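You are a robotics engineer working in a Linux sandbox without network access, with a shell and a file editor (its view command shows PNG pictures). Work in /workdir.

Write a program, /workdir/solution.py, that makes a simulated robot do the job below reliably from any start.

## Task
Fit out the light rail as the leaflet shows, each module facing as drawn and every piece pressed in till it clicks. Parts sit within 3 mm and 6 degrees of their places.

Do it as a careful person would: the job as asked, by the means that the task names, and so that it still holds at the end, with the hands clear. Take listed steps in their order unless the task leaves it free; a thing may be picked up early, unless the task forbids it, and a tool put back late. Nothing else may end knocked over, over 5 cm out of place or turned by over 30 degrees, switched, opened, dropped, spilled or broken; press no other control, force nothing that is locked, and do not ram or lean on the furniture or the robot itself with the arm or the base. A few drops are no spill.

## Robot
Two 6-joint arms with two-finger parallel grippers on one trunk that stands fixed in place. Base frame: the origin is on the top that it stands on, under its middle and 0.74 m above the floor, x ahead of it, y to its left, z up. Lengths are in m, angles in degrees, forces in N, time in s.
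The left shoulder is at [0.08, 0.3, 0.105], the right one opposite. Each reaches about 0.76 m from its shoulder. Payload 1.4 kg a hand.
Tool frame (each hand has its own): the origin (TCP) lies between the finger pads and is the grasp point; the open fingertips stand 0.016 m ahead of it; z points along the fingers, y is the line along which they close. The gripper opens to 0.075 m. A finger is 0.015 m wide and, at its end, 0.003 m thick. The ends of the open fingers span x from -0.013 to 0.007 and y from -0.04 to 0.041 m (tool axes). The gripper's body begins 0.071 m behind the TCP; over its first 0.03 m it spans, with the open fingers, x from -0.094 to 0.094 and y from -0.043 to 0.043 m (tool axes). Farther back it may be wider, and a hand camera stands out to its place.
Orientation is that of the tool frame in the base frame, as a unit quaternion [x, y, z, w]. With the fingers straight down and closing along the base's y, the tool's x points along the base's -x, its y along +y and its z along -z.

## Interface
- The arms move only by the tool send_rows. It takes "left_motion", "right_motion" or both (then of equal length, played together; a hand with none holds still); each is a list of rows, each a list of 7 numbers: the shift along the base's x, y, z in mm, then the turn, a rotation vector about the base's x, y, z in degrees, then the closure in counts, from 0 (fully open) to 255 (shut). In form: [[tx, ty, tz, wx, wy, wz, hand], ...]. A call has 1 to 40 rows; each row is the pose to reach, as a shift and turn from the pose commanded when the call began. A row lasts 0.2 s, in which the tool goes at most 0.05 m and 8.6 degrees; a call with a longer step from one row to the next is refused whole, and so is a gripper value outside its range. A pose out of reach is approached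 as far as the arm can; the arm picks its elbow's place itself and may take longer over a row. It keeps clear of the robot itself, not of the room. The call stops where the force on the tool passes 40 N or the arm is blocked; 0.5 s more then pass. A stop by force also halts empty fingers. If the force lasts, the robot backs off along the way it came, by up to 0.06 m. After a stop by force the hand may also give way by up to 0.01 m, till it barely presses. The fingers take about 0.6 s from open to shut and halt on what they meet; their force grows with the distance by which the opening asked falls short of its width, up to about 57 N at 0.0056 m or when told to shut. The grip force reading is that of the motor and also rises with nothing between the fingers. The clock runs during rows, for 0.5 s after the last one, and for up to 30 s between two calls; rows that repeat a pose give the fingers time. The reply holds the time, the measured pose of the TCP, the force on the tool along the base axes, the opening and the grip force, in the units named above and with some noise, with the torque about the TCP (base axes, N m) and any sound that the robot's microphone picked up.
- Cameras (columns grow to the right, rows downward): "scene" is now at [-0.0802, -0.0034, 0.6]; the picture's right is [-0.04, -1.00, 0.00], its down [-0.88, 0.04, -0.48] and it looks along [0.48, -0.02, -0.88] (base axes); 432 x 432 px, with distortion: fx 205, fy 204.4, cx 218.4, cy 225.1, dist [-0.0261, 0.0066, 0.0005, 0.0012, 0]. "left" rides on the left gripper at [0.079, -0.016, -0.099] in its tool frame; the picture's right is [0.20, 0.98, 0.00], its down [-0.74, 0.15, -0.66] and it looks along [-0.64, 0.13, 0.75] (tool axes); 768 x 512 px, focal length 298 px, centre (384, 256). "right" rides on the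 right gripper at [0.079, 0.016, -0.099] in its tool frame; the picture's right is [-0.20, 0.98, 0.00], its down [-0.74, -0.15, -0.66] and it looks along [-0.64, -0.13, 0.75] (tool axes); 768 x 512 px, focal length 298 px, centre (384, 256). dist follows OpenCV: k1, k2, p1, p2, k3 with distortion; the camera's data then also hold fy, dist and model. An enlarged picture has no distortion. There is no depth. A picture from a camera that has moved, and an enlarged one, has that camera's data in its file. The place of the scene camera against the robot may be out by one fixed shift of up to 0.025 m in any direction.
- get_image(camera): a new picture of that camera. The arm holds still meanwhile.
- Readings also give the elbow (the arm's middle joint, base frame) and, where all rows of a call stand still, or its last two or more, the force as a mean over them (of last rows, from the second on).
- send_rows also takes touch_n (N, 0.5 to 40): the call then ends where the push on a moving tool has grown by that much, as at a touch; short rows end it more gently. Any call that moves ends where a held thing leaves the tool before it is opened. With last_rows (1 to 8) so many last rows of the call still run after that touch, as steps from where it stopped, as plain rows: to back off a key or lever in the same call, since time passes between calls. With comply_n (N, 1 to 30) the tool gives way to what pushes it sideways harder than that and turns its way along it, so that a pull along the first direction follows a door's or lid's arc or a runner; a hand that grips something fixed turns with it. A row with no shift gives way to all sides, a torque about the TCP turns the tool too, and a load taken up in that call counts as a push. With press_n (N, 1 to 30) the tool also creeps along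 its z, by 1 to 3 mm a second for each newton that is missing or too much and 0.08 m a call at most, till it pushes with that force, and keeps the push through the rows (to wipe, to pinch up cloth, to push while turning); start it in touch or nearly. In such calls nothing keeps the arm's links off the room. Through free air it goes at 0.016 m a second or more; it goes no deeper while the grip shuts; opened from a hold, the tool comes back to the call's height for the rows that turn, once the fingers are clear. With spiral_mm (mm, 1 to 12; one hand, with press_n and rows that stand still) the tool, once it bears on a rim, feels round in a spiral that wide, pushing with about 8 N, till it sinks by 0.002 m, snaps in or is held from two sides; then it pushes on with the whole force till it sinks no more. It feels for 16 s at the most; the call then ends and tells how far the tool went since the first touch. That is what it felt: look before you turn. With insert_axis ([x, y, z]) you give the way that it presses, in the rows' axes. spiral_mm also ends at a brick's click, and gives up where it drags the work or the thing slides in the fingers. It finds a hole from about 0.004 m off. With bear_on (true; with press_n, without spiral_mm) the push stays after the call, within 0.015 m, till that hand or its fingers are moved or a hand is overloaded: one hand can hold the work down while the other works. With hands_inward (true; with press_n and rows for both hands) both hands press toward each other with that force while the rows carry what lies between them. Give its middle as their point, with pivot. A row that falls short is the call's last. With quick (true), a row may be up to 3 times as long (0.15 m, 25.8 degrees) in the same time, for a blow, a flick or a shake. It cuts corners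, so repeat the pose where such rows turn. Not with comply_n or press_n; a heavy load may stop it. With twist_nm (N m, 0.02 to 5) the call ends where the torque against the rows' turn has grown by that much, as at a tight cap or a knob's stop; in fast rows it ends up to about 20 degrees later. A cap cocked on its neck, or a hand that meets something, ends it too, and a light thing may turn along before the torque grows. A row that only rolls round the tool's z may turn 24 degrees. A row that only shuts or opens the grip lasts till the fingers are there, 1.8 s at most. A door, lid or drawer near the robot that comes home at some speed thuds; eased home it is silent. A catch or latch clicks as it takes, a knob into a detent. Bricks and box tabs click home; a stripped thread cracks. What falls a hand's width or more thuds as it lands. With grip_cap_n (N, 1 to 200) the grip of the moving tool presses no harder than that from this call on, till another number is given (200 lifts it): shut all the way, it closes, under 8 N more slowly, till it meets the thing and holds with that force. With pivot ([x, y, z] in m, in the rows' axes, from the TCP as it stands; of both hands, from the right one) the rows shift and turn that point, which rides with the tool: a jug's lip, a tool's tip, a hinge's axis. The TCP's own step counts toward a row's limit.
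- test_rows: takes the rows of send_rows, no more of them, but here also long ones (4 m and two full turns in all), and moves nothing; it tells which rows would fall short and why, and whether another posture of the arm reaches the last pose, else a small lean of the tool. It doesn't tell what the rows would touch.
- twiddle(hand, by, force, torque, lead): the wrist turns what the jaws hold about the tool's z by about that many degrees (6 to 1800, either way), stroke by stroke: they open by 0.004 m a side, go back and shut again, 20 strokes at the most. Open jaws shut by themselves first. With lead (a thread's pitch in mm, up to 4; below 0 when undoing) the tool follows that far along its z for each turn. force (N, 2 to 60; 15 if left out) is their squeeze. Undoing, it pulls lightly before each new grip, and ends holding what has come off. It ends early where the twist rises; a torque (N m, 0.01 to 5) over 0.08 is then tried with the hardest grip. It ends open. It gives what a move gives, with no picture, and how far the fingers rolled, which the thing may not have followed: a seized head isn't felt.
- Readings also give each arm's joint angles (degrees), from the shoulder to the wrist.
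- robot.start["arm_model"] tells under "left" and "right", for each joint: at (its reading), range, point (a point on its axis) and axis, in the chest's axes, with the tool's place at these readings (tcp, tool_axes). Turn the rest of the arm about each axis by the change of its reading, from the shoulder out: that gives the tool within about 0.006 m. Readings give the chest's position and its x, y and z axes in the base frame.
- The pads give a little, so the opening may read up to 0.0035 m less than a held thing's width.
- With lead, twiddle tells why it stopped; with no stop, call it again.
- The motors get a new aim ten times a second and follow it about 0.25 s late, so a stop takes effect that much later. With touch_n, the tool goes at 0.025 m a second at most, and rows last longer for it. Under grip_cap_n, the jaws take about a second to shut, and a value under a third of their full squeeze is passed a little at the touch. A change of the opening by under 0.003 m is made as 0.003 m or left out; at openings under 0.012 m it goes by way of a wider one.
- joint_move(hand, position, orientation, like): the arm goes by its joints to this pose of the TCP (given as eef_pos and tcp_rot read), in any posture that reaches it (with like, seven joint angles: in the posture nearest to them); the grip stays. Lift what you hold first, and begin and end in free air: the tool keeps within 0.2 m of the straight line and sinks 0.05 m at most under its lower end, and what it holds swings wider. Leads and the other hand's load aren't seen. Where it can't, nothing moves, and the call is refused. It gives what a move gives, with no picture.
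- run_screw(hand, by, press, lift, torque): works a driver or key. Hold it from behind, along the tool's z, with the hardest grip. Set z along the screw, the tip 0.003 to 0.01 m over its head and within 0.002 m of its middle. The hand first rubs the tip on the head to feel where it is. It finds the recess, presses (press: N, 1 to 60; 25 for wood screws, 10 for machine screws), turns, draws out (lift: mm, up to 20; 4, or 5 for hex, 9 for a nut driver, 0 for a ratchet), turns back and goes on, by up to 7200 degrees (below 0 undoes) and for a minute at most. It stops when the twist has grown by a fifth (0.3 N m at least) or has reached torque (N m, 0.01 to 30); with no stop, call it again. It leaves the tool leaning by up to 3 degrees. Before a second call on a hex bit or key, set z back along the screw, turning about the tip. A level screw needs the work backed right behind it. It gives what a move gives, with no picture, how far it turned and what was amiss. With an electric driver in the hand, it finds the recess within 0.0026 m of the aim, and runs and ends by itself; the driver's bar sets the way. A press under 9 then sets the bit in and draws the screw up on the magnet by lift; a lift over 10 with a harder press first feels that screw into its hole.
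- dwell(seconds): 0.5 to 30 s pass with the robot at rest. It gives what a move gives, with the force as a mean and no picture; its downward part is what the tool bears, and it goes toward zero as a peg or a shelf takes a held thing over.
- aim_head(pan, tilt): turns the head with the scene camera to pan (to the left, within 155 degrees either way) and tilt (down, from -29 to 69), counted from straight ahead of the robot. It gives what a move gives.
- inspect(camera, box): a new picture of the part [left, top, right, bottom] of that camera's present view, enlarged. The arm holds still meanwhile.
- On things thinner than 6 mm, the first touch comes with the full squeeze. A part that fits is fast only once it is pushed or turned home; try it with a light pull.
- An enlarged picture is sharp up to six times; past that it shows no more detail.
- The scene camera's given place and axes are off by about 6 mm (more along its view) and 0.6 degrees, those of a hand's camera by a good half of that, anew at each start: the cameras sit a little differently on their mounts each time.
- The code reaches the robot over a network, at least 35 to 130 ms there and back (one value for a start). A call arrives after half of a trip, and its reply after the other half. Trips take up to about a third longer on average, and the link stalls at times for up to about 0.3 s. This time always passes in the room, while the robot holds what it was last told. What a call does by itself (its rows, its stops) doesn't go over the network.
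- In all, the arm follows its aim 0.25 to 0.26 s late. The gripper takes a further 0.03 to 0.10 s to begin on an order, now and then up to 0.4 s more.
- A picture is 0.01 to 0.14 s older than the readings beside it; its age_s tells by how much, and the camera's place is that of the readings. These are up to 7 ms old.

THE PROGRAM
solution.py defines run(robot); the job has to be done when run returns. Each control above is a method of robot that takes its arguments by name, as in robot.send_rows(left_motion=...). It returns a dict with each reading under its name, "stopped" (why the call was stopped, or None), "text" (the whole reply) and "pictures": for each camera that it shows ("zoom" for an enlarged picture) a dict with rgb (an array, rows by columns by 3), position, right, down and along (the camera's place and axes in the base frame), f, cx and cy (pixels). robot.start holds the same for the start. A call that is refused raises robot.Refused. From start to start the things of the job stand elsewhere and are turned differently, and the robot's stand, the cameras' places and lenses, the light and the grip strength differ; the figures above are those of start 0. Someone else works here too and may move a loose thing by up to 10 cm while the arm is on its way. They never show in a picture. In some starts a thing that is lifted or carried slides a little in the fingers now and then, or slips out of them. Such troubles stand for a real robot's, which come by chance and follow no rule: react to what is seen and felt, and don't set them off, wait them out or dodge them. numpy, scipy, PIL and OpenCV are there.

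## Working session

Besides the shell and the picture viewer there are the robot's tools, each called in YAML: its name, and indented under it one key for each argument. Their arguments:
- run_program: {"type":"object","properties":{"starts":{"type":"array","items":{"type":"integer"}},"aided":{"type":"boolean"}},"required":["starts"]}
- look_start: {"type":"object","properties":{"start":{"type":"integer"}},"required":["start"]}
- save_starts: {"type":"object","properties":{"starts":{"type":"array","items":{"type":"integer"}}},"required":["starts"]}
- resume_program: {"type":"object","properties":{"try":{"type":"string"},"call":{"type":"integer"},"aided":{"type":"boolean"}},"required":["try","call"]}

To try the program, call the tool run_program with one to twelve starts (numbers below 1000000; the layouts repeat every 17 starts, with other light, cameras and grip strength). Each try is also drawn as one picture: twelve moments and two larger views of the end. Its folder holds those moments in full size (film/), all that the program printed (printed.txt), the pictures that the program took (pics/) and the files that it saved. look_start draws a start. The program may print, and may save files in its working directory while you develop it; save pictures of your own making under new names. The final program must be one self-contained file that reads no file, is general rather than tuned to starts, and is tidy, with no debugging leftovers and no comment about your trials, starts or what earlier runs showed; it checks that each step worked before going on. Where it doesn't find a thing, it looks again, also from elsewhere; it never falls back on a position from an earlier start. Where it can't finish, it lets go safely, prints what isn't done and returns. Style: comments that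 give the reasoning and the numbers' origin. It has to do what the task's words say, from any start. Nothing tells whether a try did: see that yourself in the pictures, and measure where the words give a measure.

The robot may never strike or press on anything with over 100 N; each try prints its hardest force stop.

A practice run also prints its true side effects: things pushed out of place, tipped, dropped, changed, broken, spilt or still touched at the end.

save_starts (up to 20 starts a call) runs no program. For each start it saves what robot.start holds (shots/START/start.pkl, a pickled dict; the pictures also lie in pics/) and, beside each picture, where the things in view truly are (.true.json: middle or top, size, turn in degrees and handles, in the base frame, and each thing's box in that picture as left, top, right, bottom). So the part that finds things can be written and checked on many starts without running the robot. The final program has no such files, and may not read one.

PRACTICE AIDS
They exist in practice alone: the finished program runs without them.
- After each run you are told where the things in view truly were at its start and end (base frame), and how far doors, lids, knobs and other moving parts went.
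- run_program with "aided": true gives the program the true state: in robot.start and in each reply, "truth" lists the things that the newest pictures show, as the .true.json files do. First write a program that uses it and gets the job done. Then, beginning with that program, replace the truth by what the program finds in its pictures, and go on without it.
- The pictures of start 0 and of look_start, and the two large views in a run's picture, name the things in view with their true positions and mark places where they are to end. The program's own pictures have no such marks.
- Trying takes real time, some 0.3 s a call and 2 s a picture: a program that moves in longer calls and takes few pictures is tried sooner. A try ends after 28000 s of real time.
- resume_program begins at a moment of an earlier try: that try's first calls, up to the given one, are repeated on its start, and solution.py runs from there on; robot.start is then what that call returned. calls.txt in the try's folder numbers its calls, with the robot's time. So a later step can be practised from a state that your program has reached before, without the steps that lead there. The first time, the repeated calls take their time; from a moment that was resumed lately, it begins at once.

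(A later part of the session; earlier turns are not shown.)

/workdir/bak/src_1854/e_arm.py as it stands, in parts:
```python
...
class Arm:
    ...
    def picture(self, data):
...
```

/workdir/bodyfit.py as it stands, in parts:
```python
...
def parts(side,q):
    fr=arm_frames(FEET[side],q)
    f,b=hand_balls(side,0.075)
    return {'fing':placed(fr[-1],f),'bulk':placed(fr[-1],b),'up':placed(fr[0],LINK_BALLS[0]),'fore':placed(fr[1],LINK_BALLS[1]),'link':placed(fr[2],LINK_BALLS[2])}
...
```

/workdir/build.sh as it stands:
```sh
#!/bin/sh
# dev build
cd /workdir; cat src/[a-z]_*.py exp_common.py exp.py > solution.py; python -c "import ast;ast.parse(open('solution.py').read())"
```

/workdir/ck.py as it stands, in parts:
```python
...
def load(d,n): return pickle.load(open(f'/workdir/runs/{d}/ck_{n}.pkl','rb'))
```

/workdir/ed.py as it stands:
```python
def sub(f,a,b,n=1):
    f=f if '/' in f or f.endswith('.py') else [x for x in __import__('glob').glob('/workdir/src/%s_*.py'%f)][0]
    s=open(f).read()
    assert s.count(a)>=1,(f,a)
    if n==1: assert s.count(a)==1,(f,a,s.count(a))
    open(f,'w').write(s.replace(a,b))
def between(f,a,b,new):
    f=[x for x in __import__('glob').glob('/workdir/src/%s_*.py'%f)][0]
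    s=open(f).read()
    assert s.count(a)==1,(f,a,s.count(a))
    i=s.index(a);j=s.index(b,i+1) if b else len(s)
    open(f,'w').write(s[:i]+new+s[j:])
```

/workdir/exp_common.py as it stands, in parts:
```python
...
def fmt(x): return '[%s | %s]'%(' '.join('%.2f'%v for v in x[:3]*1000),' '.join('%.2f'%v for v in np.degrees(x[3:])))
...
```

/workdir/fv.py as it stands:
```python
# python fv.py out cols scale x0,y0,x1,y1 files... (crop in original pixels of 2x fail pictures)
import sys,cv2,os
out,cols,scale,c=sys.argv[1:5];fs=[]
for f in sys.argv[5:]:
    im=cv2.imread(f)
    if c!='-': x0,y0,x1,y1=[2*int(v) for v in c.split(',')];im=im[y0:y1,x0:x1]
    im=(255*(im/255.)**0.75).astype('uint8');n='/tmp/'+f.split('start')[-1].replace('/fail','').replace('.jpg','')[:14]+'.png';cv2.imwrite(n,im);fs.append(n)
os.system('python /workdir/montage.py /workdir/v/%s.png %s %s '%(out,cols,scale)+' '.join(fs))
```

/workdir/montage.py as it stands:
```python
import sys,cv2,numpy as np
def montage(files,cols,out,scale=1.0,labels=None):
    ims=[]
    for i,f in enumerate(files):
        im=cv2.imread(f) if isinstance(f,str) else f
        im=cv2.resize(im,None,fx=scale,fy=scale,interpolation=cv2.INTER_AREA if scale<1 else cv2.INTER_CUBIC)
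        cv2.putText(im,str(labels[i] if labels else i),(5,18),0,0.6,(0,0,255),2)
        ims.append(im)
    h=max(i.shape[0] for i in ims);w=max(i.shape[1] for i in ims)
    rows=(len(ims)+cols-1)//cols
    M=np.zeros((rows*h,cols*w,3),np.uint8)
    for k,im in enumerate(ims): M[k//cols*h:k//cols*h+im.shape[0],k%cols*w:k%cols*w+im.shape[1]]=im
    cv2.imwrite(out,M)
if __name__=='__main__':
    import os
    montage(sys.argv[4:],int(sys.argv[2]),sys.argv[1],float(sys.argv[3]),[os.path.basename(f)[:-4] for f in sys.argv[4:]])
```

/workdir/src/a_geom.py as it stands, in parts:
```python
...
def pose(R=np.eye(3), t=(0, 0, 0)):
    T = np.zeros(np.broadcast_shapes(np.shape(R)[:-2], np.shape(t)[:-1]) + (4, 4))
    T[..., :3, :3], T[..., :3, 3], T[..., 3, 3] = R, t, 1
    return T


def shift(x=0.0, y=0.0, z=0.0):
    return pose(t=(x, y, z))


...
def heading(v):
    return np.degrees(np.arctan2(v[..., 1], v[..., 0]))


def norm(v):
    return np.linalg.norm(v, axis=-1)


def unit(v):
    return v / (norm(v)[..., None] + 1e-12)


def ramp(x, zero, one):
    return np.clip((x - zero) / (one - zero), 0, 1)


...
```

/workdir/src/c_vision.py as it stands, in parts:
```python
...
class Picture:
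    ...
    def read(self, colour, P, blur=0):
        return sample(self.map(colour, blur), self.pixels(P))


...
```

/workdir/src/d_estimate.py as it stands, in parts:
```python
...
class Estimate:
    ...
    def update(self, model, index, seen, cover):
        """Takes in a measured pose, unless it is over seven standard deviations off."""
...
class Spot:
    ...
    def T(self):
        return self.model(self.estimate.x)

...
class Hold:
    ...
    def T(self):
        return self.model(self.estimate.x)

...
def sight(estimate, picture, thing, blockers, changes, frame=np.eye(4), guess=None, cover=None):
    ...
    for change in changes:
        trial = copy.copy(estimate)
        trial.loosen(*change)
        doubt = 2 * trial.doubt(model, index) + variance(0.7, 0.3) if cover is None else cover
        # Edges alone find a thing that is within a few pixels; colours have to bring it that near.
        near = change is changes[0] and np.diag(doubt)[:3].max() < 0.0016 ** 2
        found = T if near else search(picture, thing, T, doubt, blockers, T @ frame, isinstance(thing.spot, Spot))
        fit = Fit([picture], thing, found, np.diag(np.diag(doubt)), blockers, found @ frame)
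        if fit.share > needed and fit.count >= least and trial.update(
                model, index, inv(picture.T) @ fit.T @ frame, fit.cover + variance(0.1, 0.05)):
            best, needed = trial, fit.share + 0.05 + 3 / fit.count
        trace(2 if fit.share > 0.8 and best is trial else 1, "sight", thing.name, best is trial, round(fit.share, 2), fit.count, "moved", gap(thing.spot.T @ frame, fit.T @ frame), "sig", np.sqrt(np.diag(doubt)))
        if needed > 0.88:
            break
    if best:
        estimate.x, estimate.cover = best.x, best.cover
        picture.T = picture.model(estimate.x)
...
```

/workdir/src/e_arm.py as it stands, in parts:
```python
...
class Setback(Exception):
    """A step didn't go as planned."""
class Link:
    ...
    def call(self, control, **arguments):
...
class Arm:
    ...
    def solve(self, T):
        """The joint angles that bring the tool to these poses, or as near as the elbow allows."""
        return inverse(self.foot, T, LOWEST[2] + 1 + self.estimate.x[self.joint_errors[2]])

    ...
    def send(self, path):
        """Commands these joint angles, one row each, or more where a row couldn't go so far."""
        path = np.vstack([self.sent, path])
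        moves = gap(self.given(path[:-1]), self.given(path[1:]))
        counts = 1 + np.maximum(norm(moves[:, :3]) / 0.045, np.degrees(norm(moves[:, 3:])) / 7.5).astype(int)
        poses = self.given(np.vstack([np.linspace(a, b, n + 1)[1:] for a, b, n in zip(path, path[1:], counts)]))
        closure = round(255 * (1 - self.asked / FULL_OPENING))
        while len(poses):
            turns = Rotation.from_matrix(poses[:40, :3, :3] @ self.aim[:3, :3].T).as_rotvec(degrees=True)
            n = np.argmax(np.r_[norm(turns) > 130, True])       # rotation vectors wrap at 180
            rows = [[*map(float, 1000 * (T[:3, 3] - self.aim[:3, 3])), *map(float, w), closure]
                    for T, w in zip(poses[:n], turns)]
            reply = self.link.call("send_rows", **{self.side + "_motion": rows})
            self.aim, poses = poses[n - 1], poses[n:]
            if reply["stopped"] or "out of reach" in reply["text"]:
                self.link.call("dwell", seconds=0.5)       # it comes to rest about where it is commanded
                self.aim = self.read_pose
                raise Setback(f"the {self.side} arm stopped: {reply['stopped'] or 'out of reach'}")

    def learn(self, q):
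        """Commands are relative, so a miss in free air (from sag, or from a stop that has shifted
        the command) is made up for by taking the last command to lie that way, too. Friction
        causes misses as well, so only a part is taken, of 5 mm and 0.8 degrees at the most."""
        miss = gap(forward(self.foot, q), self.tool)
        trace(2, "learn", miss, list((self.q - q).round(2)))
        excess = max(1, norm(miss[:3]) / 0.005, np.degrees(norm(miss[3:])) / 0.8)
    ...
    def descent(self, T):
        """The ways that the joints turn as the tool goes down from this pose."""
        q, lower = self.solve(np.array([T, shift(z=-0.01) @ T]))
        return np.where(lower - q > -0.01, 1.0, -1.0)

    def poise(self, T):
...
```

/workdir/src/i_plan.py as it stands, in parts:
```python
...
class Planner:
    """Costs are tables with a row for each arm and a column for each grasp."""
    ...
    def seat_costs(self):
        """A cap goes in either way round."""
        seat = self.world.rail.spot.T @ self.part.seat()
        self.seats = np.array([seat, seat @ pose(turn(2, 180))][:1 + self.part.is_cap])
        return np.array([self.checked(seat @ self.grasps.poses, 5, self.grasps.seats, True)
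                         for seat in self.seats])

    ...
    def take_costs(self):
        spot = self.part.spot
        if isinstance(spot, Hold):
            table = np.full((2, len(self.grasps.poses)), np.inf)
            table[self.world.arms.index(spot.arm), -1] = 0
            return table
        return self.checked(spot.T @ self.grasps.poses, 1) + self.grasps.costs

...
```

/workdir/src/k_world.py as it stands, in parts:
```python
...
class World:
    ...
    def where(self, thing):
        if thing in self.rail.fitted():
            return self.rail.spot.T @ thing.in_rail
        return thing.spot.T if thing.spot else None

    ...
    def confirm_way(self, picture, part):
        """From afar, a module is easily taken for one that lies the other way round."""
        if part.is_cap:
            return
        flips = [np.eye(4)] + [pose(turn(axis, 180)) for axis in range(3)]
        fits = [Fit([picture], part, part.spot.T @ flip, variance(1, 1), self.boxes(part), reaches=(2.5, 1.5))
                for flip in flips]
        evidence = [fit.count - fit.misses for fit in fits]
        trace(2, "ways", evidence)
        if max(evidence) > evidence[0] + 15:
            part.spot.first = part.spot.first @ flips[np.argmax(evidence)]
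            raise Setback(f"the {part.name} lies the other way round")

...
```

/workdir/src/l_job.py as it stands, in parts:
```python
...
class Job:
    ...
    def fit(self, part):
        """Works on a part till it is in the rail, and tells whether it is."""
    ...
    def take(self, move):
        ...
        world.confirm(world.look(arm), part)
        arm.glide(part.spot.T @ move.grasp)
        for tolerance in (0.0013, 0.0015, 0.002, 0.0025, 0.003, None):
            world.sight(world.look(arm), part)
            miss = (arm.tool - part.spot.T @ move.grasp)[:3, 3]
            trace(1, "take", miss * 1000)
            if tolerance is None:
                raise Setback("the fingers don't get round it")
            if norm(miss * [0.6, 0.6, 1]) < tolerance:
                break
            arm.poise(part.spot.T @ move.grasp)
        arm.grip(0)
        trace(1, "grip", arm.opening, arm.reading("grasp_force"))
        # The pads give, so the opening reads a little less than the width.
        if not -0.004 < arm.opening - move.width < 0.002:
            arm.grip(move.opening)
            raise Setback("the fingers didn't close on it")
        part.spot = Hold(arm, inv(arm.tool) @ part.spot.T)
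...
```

```bash
cd /workdir && cat > /tmp/e1.py <<'EOF'
exec(open('/workdir/ed.py').read())
sub('e','''                raise Setback(f"the {self.side} arm stopped: {reply['stopped'] or 'out of reach'}")
''','''                raise Setback(f"the {self.side} arm stopped: {reply['stopped'] or 'out of reach'}")
        # With the elbow nearly straight, the joints creep on for longer than a call waits.
        for _ in range(3 if self.q[2] < 42 else 0):
            before = self.q
            self.link.call("dwell", seconds=0.5)
            if abs(self.q - before).max() < 0.5:
                break
''')
sub('e','''        """The ways that the joints turn as the tool goes down from this pose."""
        q, lower = self.solve(np.array([T, shift(z=-0.01) @ T]))
        return np.where(lower - q > -0.01, 1.0, -1.0)
''','''        """The ways that the joints turn as the tool goes down from this pose. The shoulder, whose
        play is a centimetre of height when the arm is stretched, always counts as sinking."""
        q, lower = self.solve(np.array([T, shift(z=-0.01) @ T]))
        return np.where((lower - q > -0.01) | (np.arange(6) == 1), 1.0, -1.0)
''')
sub('l','''            if norm(miss * [0.6, 0.6, 1]) < tolerance:
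''','''            # A stretched arm is less exact, and its slanted fingers have more of the part to hold.
            if norm(miss * [0.6, 0.6, 1]) < tolerance + 0.002 * ramp(arm.q[2], 60, 30):
''')
sub('d','''        if fit.share > needed and fit.count >= least and trial.update(''','''        if change is not changes[0] and thing.colour and isinstance(thing.spot, Spot):
            needed = max(needed, 0.8)           # some edges of a loose part would also fit elsewhere
        if fit.share > needed and fit.count >= least and trial.update(''')
sub('k','''        """From afar, a module is easily taken for one that lies the other way round."""
        if part.is_cap:
            return
''','''        """From afar, a module is easily taken for one that lies the other way round. A view from
        under 30 degrees doesn't show its top well enough to tell."""
        if part.is_cap or unit(picture.eye - part.spot.T[:3, 3])[2] < 0.5:
            return
''')
EOF
python /tmp/e1.py && ./build.sh && ls resume.txt; python - <<'EOF'
import pickle
t=pickle.load(open('/workdir/truths.pkl','rb'))
import numpy as np
for k in range(17):
    print(k,[ (x['name'].split()[0][:3], round(min(np.hypot(x['centre'][0]-.06,x['centre'][1]-s*.3) for s in(-1,1)),2)) for x in t[k] if 'leaf' not in x['name']])
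EOF
```

```text
0 [('fee', np.float64(0.68)), ('gre', np.float64(0.52)), ('red', np.float64(0.36)), ('whi', np.float64(0.24)), ('yel', np.float64(0.26)), ('pur', np.float64(0.16)), ('end', np.float64(0.24)), ('end', np.float64(0.16))]
1 [('fee', np.float64(0.66)), ('gre', np.float64(0.59)), ('red', np.float64(0.29)), ('whi', np.float64(0.29)), ('yel', np.float64(0.35)), ('pur', np.float64(0.2)), ('end', np.float64(0.24)), ('end', np.float64(0.3))]
2 [('fee', np.float64(0.25)), ('gre', np.float64(0.31)), ('red', np.float64(0.36)), ('whi', np.float64(0.42)), ('yel', np.float64(0.13)), ('pur', np.float64(0.26)), ('end', np.float64(0.31)), ('end', np.float64(0.14))]
3 [('fee', np.float64(0.28)), ('gre', np.float64(0.17)), ('red', np.float64(0.62)), ('whi', np.float64(0.41)), ('yel', np.float64(0.53)), ('pur', np.float64(0.27)), ('end', np.float64(0.39)), ('end', np.float64(0.31))]
4 [('fee', np.float64(0.22)), ('gre', np.float64(0.17)), ('red', np.float64(0.37)), ('whi', np.float64(0.13)), ('yel', np.float64(0.2)), ('pur', np.float64(0.31)), ('end', np.float64(0.32)), ('end', np.float64(0.21))]
5 [('fee', np.float64(0.23)), ('gre', np.float64(0.18)), ('red', np.float64(0.19)), ('whi', np.float64(0.32)), ('yel', np.float64(0.57)), ('pur', np.float64(0.47)), ('end', np.float64(0.47)), ('end', np.float64(0.37))]
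6 [('fee', np.float64(0.32)), ('gre', np.float64(0.22)), ('red', np.float64(0.33)), ('whi', np.float64(0.33)), ('yel', np.float64(0.21)), ('pur', np.float64(0.3)), ('end', np.float64(0.25)), ('end', np.float64(0.38))]
7 [('fee', np.float64(0.39)), ('gre', np.float64(0.25)), ('red', np.float64(0.16)), ('whi', np.float64(0.2)), ('yel', np.float64(0.36)), ('pur', np.float64(0.3)), ('end', np.float64(0.25)), ('end', np.float64(0.39))]
8 [('fee', np.float64(0.26)), ('gre', np.float64(0.43)), ('red', np.float64(0.42)), ('whi', np.float64(0.39)), ('yel', np.float64(0.62)), ('pur', np.float64(0.22)), ('end', np.float64(0.48)), ('end', np.float64(0.51))]
9 [('fee', np.float64(0.33)), ('gre', np.float64(0.37)), ('red', np.float64(0.58)), ('whi', np.float64(0.19)), ('yel', np.float64(0.65)), ('pur', np.float64(0.29)), ('end', np.float64(0.38)), ('end', np.float64(0.47))]
10 [('fee', np.float64(0.36)), ('gre', np.float64(0.43)), ('red', np.float64(0.33)), ('whi', np.float64(0.14)), ('yel', np.float64(0.33)), ('pur', np.float64(0.22)), ('end', np.float64(0.42)), ('end', np.float64(0.31))]
11 [('fee', np.float64(0.33)), ('red', np.float64(0.38)), ('whi', np.float64(0.43)), ('yel', np.float64(0.28)), ('pur', np.float64(0.34)), ('end', np.float64(0.39)), ('end', np.float64(0.34)), ('gre', np.float64(0.13))]
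12 [('fee', np.float64(0.29)), ('gre', np.float64(0.15)), ('red', np.float64(0.22)), ('whi', np.float64(0.2)), ('yel', np.float64(0.62)), ('pur', np.float64(0.46)), ('end', np.float64(0.43)), ('end', np.float64(0.4))]
13 [('fee', np.float64(0.28)), ('gre', np.float64(0.33)), ('red', np.float64(0.53)), ('whi', np.float64(0.44)), ('yel', np.float64(0.27)), ('pur', np.float64(0.58)), ('end', np.float64(0.68)), ('end', np.float64(0.38))]
14 [('fee', np.float64(0.32)), ('gre', np.float64(0.15)), ('red', np.float64(0.36)), ('whi', np.float64(0.3)), ('yel', np.float64(0.2)), ('pur', np.float64(0.35)), ('end', np.float64(0.3)), ('end', np.float64(0.34))]
15 [('fee', np.float64(0.29)), ('gre', np.float64(0.25)), ('red', np.float64(0.21)), ('whi', np.float64(0.2)), ('yel', np.float64(0.58)), ('pur', np.float64(0.32)), ('end', np.float64(0.49)), ('end', np.float64(0.46))]
16 [('fee', np.float64(0.18)), ('gre', np.float64(0.33)), ('red', np.float64(0.2)), ('whi', np.float64(0.43)), ('yel', np.float64(0.33)), ('pur', np.float64(0.48)), ('end', np.float64(0.43)), ('end', np.float64(0.31))]ls: cannot access 'resume.txt': No such file or directory
```

run_program:
  starts: [68,69,77,81]
  aided: true

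```text
start 68: the program ran to its end; ended at 749 s after 485 calls; force stops 1, the hardest at 40 N; side effects: none; picture: runs/034_start68/film.png
truly, at the start (base frame, m): feed module middle [0.735, 0.383, 0.013], turned 100.0 degrees; green light module middle [0.541, 0.495, 0.016], turned -39.0 degrees; red light module middle [0.315, -0.045, 0.016], turned 165.0 degrees; white light module middle [0.284, 0.225, 0.016], turned 48.0 degrees; yellow light module middle [0.115, 0.045, 0.016], turned 155.0 degrees; purple light module middle [0.163, -0.184, 0.016], turned -179.0 degrees; end cap middle [0.24, 0.146, 0.011], turned 100.0 degrees; end cap middle [0.163, 0.184, 0.011], turned 19.0 degrees; light rail leaflet middle [0.266, 0.544, 0.133], turned 36.0 degrees
truly, at the end (base frame, m): feed module middle [0.29, 0.127, 0.021], turned 45.0 degrees; green light module middle [0.333, 0.171, 0.024], turned 45.0 degrees; red light module middle [0.377, 0.215, 0.024], turned 45.0 degrees; white light module middle [0.422, 0.259, 0.024], turned 45.0 degrees; yellow light module middle [0.465, 0.302, 0.024], turned 45.0 degrees; purple light module middle [0.509, 0.346, 0.024], turned 45.0 degrees; end cap middle [0.54, 0.377, 0.023], turned -135.0 degrees; end cap middle [0.259, 0.096, 0.023], turned 45.0 degrees; light rail leaflet middle [0.266, 0.544, 0.133], turned 36.0 degrees
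DONE {"the red module isn't where it was": 1, 'the red module lies the other way round': 1, 'the left arm stopped: stopped in row 3 (left ': 1} real 569

start 69: the program ran to its end; ended at 275 s after 169 calls; force stops 0; side effects: none; picture: runs/034_start69/film.png
truly, at the start (base frame, m): feed module middle [0.698, 0.454, 0.013], turned 132.0 degrees; green light module middle [0.65, 0.261, 0.016], turned 127.0 degrees; red light module middle [0.123, -0.017, 0.016], turned 100.0 degrees; white light module middle [0.35, 0.262, 0.016], turned 165.0 degrees; yellow light module middle [0.367, -0.14, 0.016], turned 67.0 degrees; purple light module middle [0.251, -0.243, 0.016], turned 64.0 degrees; end cap middle [0.155, 0.079, 0.011], turned 67.0 degrees; end cap middle [0.325, 0.157, 0.011], turned 96.0 degrees; light rail leaflet middle [0.301, 0.507, 0.133], turned 52.0 degrees
truly, at the end (base frame, m): feed module middle [0.698, 0.454, 0.013], turned 132.0 degrees; green light module middle [0.65, 0.261, 0.016], turned 127.0 degrees; red light module middle [0.123, -0.017, 0.016], turned 100.0 degrees; white light module middle [0.35, 0.262, 0.016], turned 165.0 degrees; yellow light module middle [0.367, -0.14, 0.016], turned 67.0 degrees; purple light module middle [0.251, -0.243, 0.016], turned 64.0 degrees; end cap middle [0.155, 0.079, 0.011], turned 67.0 degrees; end cap middle [0.325, 0.157, 0.011], turned 96.0 degrees; light rail leaflet middle [0.301, 0.507, 0.133], turned 52.0 degrees
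NOT DONE {'no grasp leads to its seat': 30} real 242

start 77: the program ran to its end; ended at 1194 s after 620 calls; force stops 0; side effects: none; picture: runs/034_start77/film.png
truly, at the start (base frame, m): feed module middle [0.264, 0.038, 0.013], turned -30.0 degrees; green light module middle [0.337, -0.062, 0.016], turned 143.0 degrees; red light module middle [0.624, 0.449, 0.016], turned -159.0 degrees; white light module middle [0.056, 0.109, 0.016], turned 73.0 degrees; yellow light module middle [0.598, 0.669, 0.016], turned -44.0 degrees; purple light module middle [0.348, 0.328, 0.016], turned 144.0 degrees; end cap middle [0.425, 0.413, 0.011], turned -54.0 degrees; end cap middle [0.525, 0.278, 0.011], turned -93.0 degrees; light rail leaflet middle [0.645, 0.064, 0.133], turned -154.0 degrees
truly, at the end (base frame, m): feed module middle [0.488, 0.368, 0.021], turned -135.0 degrees; green light module middle [0.444, 0.324, 0.024], turned -135.0 degrees; red light module middle [0.4, 0.28, 0.025], turned -135.0 degrees; white light module middle [0.357, 0.236, 0.024], turned -135.0 degrees; yellow light module middle [0.312, 0.192, 0.024], turned -135.0 degrees; purple light module middle [0.269, 0.148, 0.024], turned -135.0 degrees; end cap middle [0.519, 0.399, 0.023], turned -135.0 degrees; end cap middle [0.238, 0.117, 0.024], turned 45.0 degrees
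DONE {"the feed module isn't where it was": 1, 'the left arm stopped: stopped in row 30 (left': 1, "the second end cap isn't where it was": 24} real 801

start 81: the program ran to its end; ended at 797 s after 491 calls; force stops 0; side effects: none; picture: runs/034_start81/film.png
truly, at the start (base frame, m): feed module middle [0.106, 0.027, 0.013], turned 47.0 degrees; green light module middle [0.199, 0.0, 0.016], turned -119.0 degrees; red light module middle [0.548, 0.502, 0.016], turned 82.0 degrees; white light module middle [0.486, 0.209, 0.016], turned 97.0 degrees; yellow light module middle [0.327, 0.283, 0.016], turned -141.0 degrees; purple light module middle [0.636, 0.391, 0.016], turned -35.0 degrees; end cap middle [0.724, 0.439, 0.011], turned 176.0 degrees; end cap middle [0.39, 0.106, 0.011], turned 166.0 degrees; light rail leaflet middle [0.568, 0.011, 0.133], turned -128.0 degrees
truly, at the end (base frame, m): feed module middle [0.488, 0.367, 0.021], turned -135.0 degrees; green light module middle [0.444, 0.324, 0.024], turned -135.0 degrees; red light module middle [0.4, 0.28, 0.024], turned -135.0 degrees; white light module middle [0.357, 0.236, 0.024], turned -135.0 degrees; yellow light module middle [0.312, 0.192, 0.024], turned -135.0 degrees; purple light module middle [0.268, 0.148, 0.024], turned -135.0 degrees; end cap middle [0.238, 0.117, 0.023], turned -135.0 degrees; end cap middle [0.519, 0.399, 0.023], turned -135.0 degrees
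DONE {"the first end cap isn't where it was": 1} real 592
```

```bash
cd /workdir && head -30 runs/034_start69/log.txt | cut -c1-190; echo; grep -n -B3 -A3 "stopped" runs/034_start77/log.txt | cut -c1-200 | head -40; grep -n "second end cap" runs/034_start77/log.txt | head -40 | cut -c1-200
```

```text
sight rail False 0.17 81 moved [-13.28 -1.15 17.78 | 2.81 -0.14 0.07] sig [4.00 3.00 4.00 | 1.00 0.70 0.70]
  unseen rail 22
sight rail False 0.13 28 moved [-0.56 0.50 -3.77 | -0.18 -0.80 -1.28] sig [4.00 3.00 4.00 | 1.00 0.70 0.70]
sight rail False 0.13 28 moved [-0.56 0.50 -3.77 | -0.18 -0.80 -1.28] sig [4.00 3.00 4.00 | 1.00 0.70 0.70]
  unseen rail 25
sight rail False 0.11 32 moved [-0.13 0.28 21.19 | -0.50 0.14 0.06] sig [4.00 3.00 4.00 | 1.00 0.70 0.70]
sight rail False 0.11 32 moved [-0.13 0.28 21.19 | -0.50 0.14 0.06] sig [4.00 3.00 4.00 | 1.00 0.70 0.70]
  unseen rail 30
sight leaflet True 0.75 51 moved [-29.35 -1.38 -8.13 | 1.47 0.42 -1.79] sig [39.93 36.59 25.50 | 0.64 2.74 5.03]
sight leaflet False 0.57 55 moved [3.93 5.13 0.32 | -0.61 0.26 -0.05] sig [5.27 5.46 4.74 | 0.41 0.42 0.40]
  unseen red module 45
fingers 0.98 [0.51 -1.28 0.32 | -0.12 0.18 -0.33]
calibrate left leaflet [ 50.  -8.  68.  80.   0. 105.] [False]
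calibrate left leaflet [40. -8. 68. 80.  0. 30.] [False, True, False]
sight leaflet True 0.72 38 moved [2.67 0.94 -1.24 | 0.32 -0.01 0.24] sig [5.04 5.17 5.34 | 0.79 0.98 0.87]
sight leaflet False 0.71 37 moved [4.75 1.21 -4.82 | 0.75 -0.17 0.27] sig [10.94 11.25 10.30 | 1.40 2.12 1.89]
fingers 0.98 [-2.99 -2.26 6.95 | 0.39 -0.07 0.01]
sight rail False 0.82 410 moved [-1.44 -5.02 -1.40 | 1.12 0.45 0.12] sig [15.36 19.87 22.05 | 1.51 2.19 1.74]
sight rail False 0.81 345 moved [3.07 3.83 -0.49 | 0.92 0.48 0.59] sig [10.69 12.97 13.32 | 1.57 2.30 1.80]
arrow {0: np.float32(0.87959045)}
== survey call 108 clock 231 real 159
  @call 108
feed module: no grasp leads to its seat
  @call 113
feed module: no grasp leads to its seat
  @call 115
feed module: no grasp leads to its seat
  @call 117
feed module: no grasp leads to its seat
  @call 119

161-HELD False 7.1 [-50. 130.  11.] 15
162-['heard: thud']
163-  @call 358
164:second end cap: the left arm stopped: stopped in row 30 (left hand): the held thing left the tool; the commanded pose is now the measured one
165-  unseen second end cap 366
166-  @call 366
167-second end cap: the second end cap isn't where it was
158:PLAN second end cap left False 7.5 tilt 15 15 elbow [ 70. 140.]
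164:second end cap: the left arm stopped: stopped in row 30 (left hand): the held thing left the tool; the commanded pose is now the measured one
165:  unseen second end cap 366
167:second end cap: the second end cap isn't where it was
168:  unseen second end cap 373
170:second end cap: the second end cap isn't where it was
171:  unseen second end cap 381
173:second end cap: the second end cap isn't where it was
174:  unseen second end cap 389
176:second end cap: the second end cap isn't where it was
177:  unseen second end cap 397
179:second end cap: the second end cap isn't where it was
180:  unseen second end cap 405
182:second end cap: the second end cap isn't where it was
183:  unseen second end cap 413
185:second end cap: the second end cap isn't where it was
186:  unseen second end cap 421
188:second end cap: the second end cap isn't where it was
189:  unseen second end cap 429
191:second end cap: the second end cap isn't where it was
192:  unseen second end cap 436
194:second end cap: the second end cap isn't where it was
195:  unseen second end cap 444
197:second end cap: the second end cap isn't where it was
198:  unseen second end cap 452
200:second end cap: the second end cap isn't where it was
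201:  unseen second end cap 460
203:second end cap: the second end cap isn't where it was
204:  unseen second end cap 468
206:second end cap: the second end cap isn't where it was
207:  unseen second end cap 476
209:second end cap: the second end cap isn't where it was
210:  unseen second end cap 483
212:second end cap: the second end cap isn't where it was
213:  unseen second end cap 491
215:second end cap: the second end cap isn't where it was
216:  unseen second end cap 499
218:second end cap: the second end cap isn't where it was
219:  unseen second end cap 506
221:second end cap: the second end cap isn't where it was
```

```bash
cd /workdir && export OMP_NUM_THREADS=1; cat ck.py; cat > /tmp/t1.py <<'EOF'
exec(open('/workdir/ck.py').read())
w=load('/workdir/runs/034_start69',108)
np.set_printoptions(precision=3,suppress=True)
for t in (*w.parts,w.rail,w.leaflet):
    print(t.name, None if not t.spot else (t.spot.T[:3,3], round(heading(t.spot.T[:3,0]),1), t.spot.T[2,:3]))
for a in w.arms: print(np.round(w.estimate.x[a.joint_errors],2), fmt(w.estimate.x[a.foot_errors]), fmt(w.estimate.x[a.mount_errors]))
print(w.estimate.x[w.head.shift_errors],fmt(w.estimate.x[w.head.mount_errors]))
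p=w.parts[0]
for ign in ((),(w.leaflet,)):
    pl=Planner(w,p,*ign);print(pl.take_costs().min(1),pl.seat_costs().min(2))
EOF
python /tmp/t1.py; python fv.py f69a 3 0.35 - runs/034_start69/fail_*.jpg; ls runs/034_start69 runs/034_start77
```

```text
# helpers: load a checkpoint
exec(open('/workdir/dev.py').read());exec(open('/workdir/exp.py').read())
LEVEL=int(os.environ.get('L',0));OUT=sys.stdout;T0=time.time();checkpoint(None,'')
def load(d,n): return pickle.load(open(f'/workdir/runs/{d}/ck_{n}.pkl','rb'))
runs/034_start69:
calls.txt
ck_108.pkl
ck_169.pkl
fail_22_rail.jpg
fail_25_rail.jpg
fail_30_rail.jpg
fail_45_red.jpg
film
film.png
log.txt
pics
printed.txt
replay.pkl
solution.py

runs/034_start77:
calls.txt
ck_115.pkl
ck_148.pkl
ck_182.pkl
ck_213.pkl
ck_262.pkl
ck_288.pkl
ck_339.pkl
ck_618.pkl
ck_63.pkl
fail_366_second.jpg
fail_373_second.jpg
fail_381_second.jpg
fail_389_second.jpg
fail_397_second.jpg
fail_405_second.jpg
fail_413_second.jpg
fail_421_second.jpg
fail_429_second.jpg
fail_436_second.jpg
fail_444_second.jpg
fail_452_second.jpg
fail_460_second.jpg
fail_468_second.jpg
fail_476_second.jpg
fail_483_second.jpg
fail_491_second.jpg
fail_499_second.jpg
fail_506_second.jpg
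fail_513_second.jpg
fail_521_second.jpg
fail_528_second.jpg
fail_536_second.jpg
fail_543_second.jpg
fail_66_feed.jpg
film
film.png
log.txt
pics
printed.txt
replay.pkl
solution.pyTraceback (most recent call last):
  File "/tmp/t1.py", line 2, in <module>
    w=load('/workdir/runs/034_start69',108)
  File "<string>", line 4, in load
FileNotFoundError: [Errno 2] No such file or directory: '/workdir/runs//workdir/runs/034_start69/ck_108.pkl'
```

```bash
cd /workdir && export OMP_NUM_THREADS=1; sed -i "s#'/workdir/runs/034_start69'#'034_start69'#" /tmp/t1.py; python /tmp/t1.py; python fv.py f77a 3 0.4 - runs/034_start77/fail_{366,373,381,389,543,66}_*.jpg
```

```text
feed module (array([0.708, 0.461, 0.013]), np.float64(132.2), array([0., 0., 1.]))
green module (array([0.656, 0.267, 0.013]), np.float64(127.5), array([0., 0., 1.]))
red module (array([ 0.129, -0.017,  0.013]), np.float64(100.0), array([0., 0., 1.]))
white module (array([0.354, 0.272, 0.013]), np.float64(165.1), array([0., 0., 1.]))
yellow module (array([ 0.374, -0.14 ,  0.013]), np.float64(67.1), array([0., 0., 1.]))
purple module (array([ 0.258, -0.243,  0.013]), np.float64(64.5), array([0., 0., 1.]))
first end cap (array([0.327, 0.166, 0.011]), np.float64(96.5), array([1., 0., 0.]))
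second end cap (array([0.155, 0.089, 0.011]), np.float64(67.6), array([1., 0., 0.]))
rail (array([0.473, 0.167, 0.   ]), np.float64(45.1), array([0., 0., 1.]))
leaflet (array([0.304, 0.512, 0.   ]), np.float64(51.7), array([0., 0., 1.]))
[-0.24  0.23 -0.82 -0.06  0.73  0.77] [1.44 -0.08 -0.94 | 0.36 -0.14 -0.00] [0.88 0.46 0.22 | -0.12 0.07 0.10]
[-0.13 -0.76  0.85 -1.52 -0.35  0.89] [-0.45 1.43 -1.24 | -0.51 -0.91 0.00] [1.50 2.34 -7.02 | 0.13 0.01 0.12]
[-0.002  0.001 -0.005] [-0.12 0.43 0.77 | 0.62 0.80 -0.21]
[inf inf] [[0.703 0.86 ]]
[inf inf] [[0.703 0.86 ]]
```

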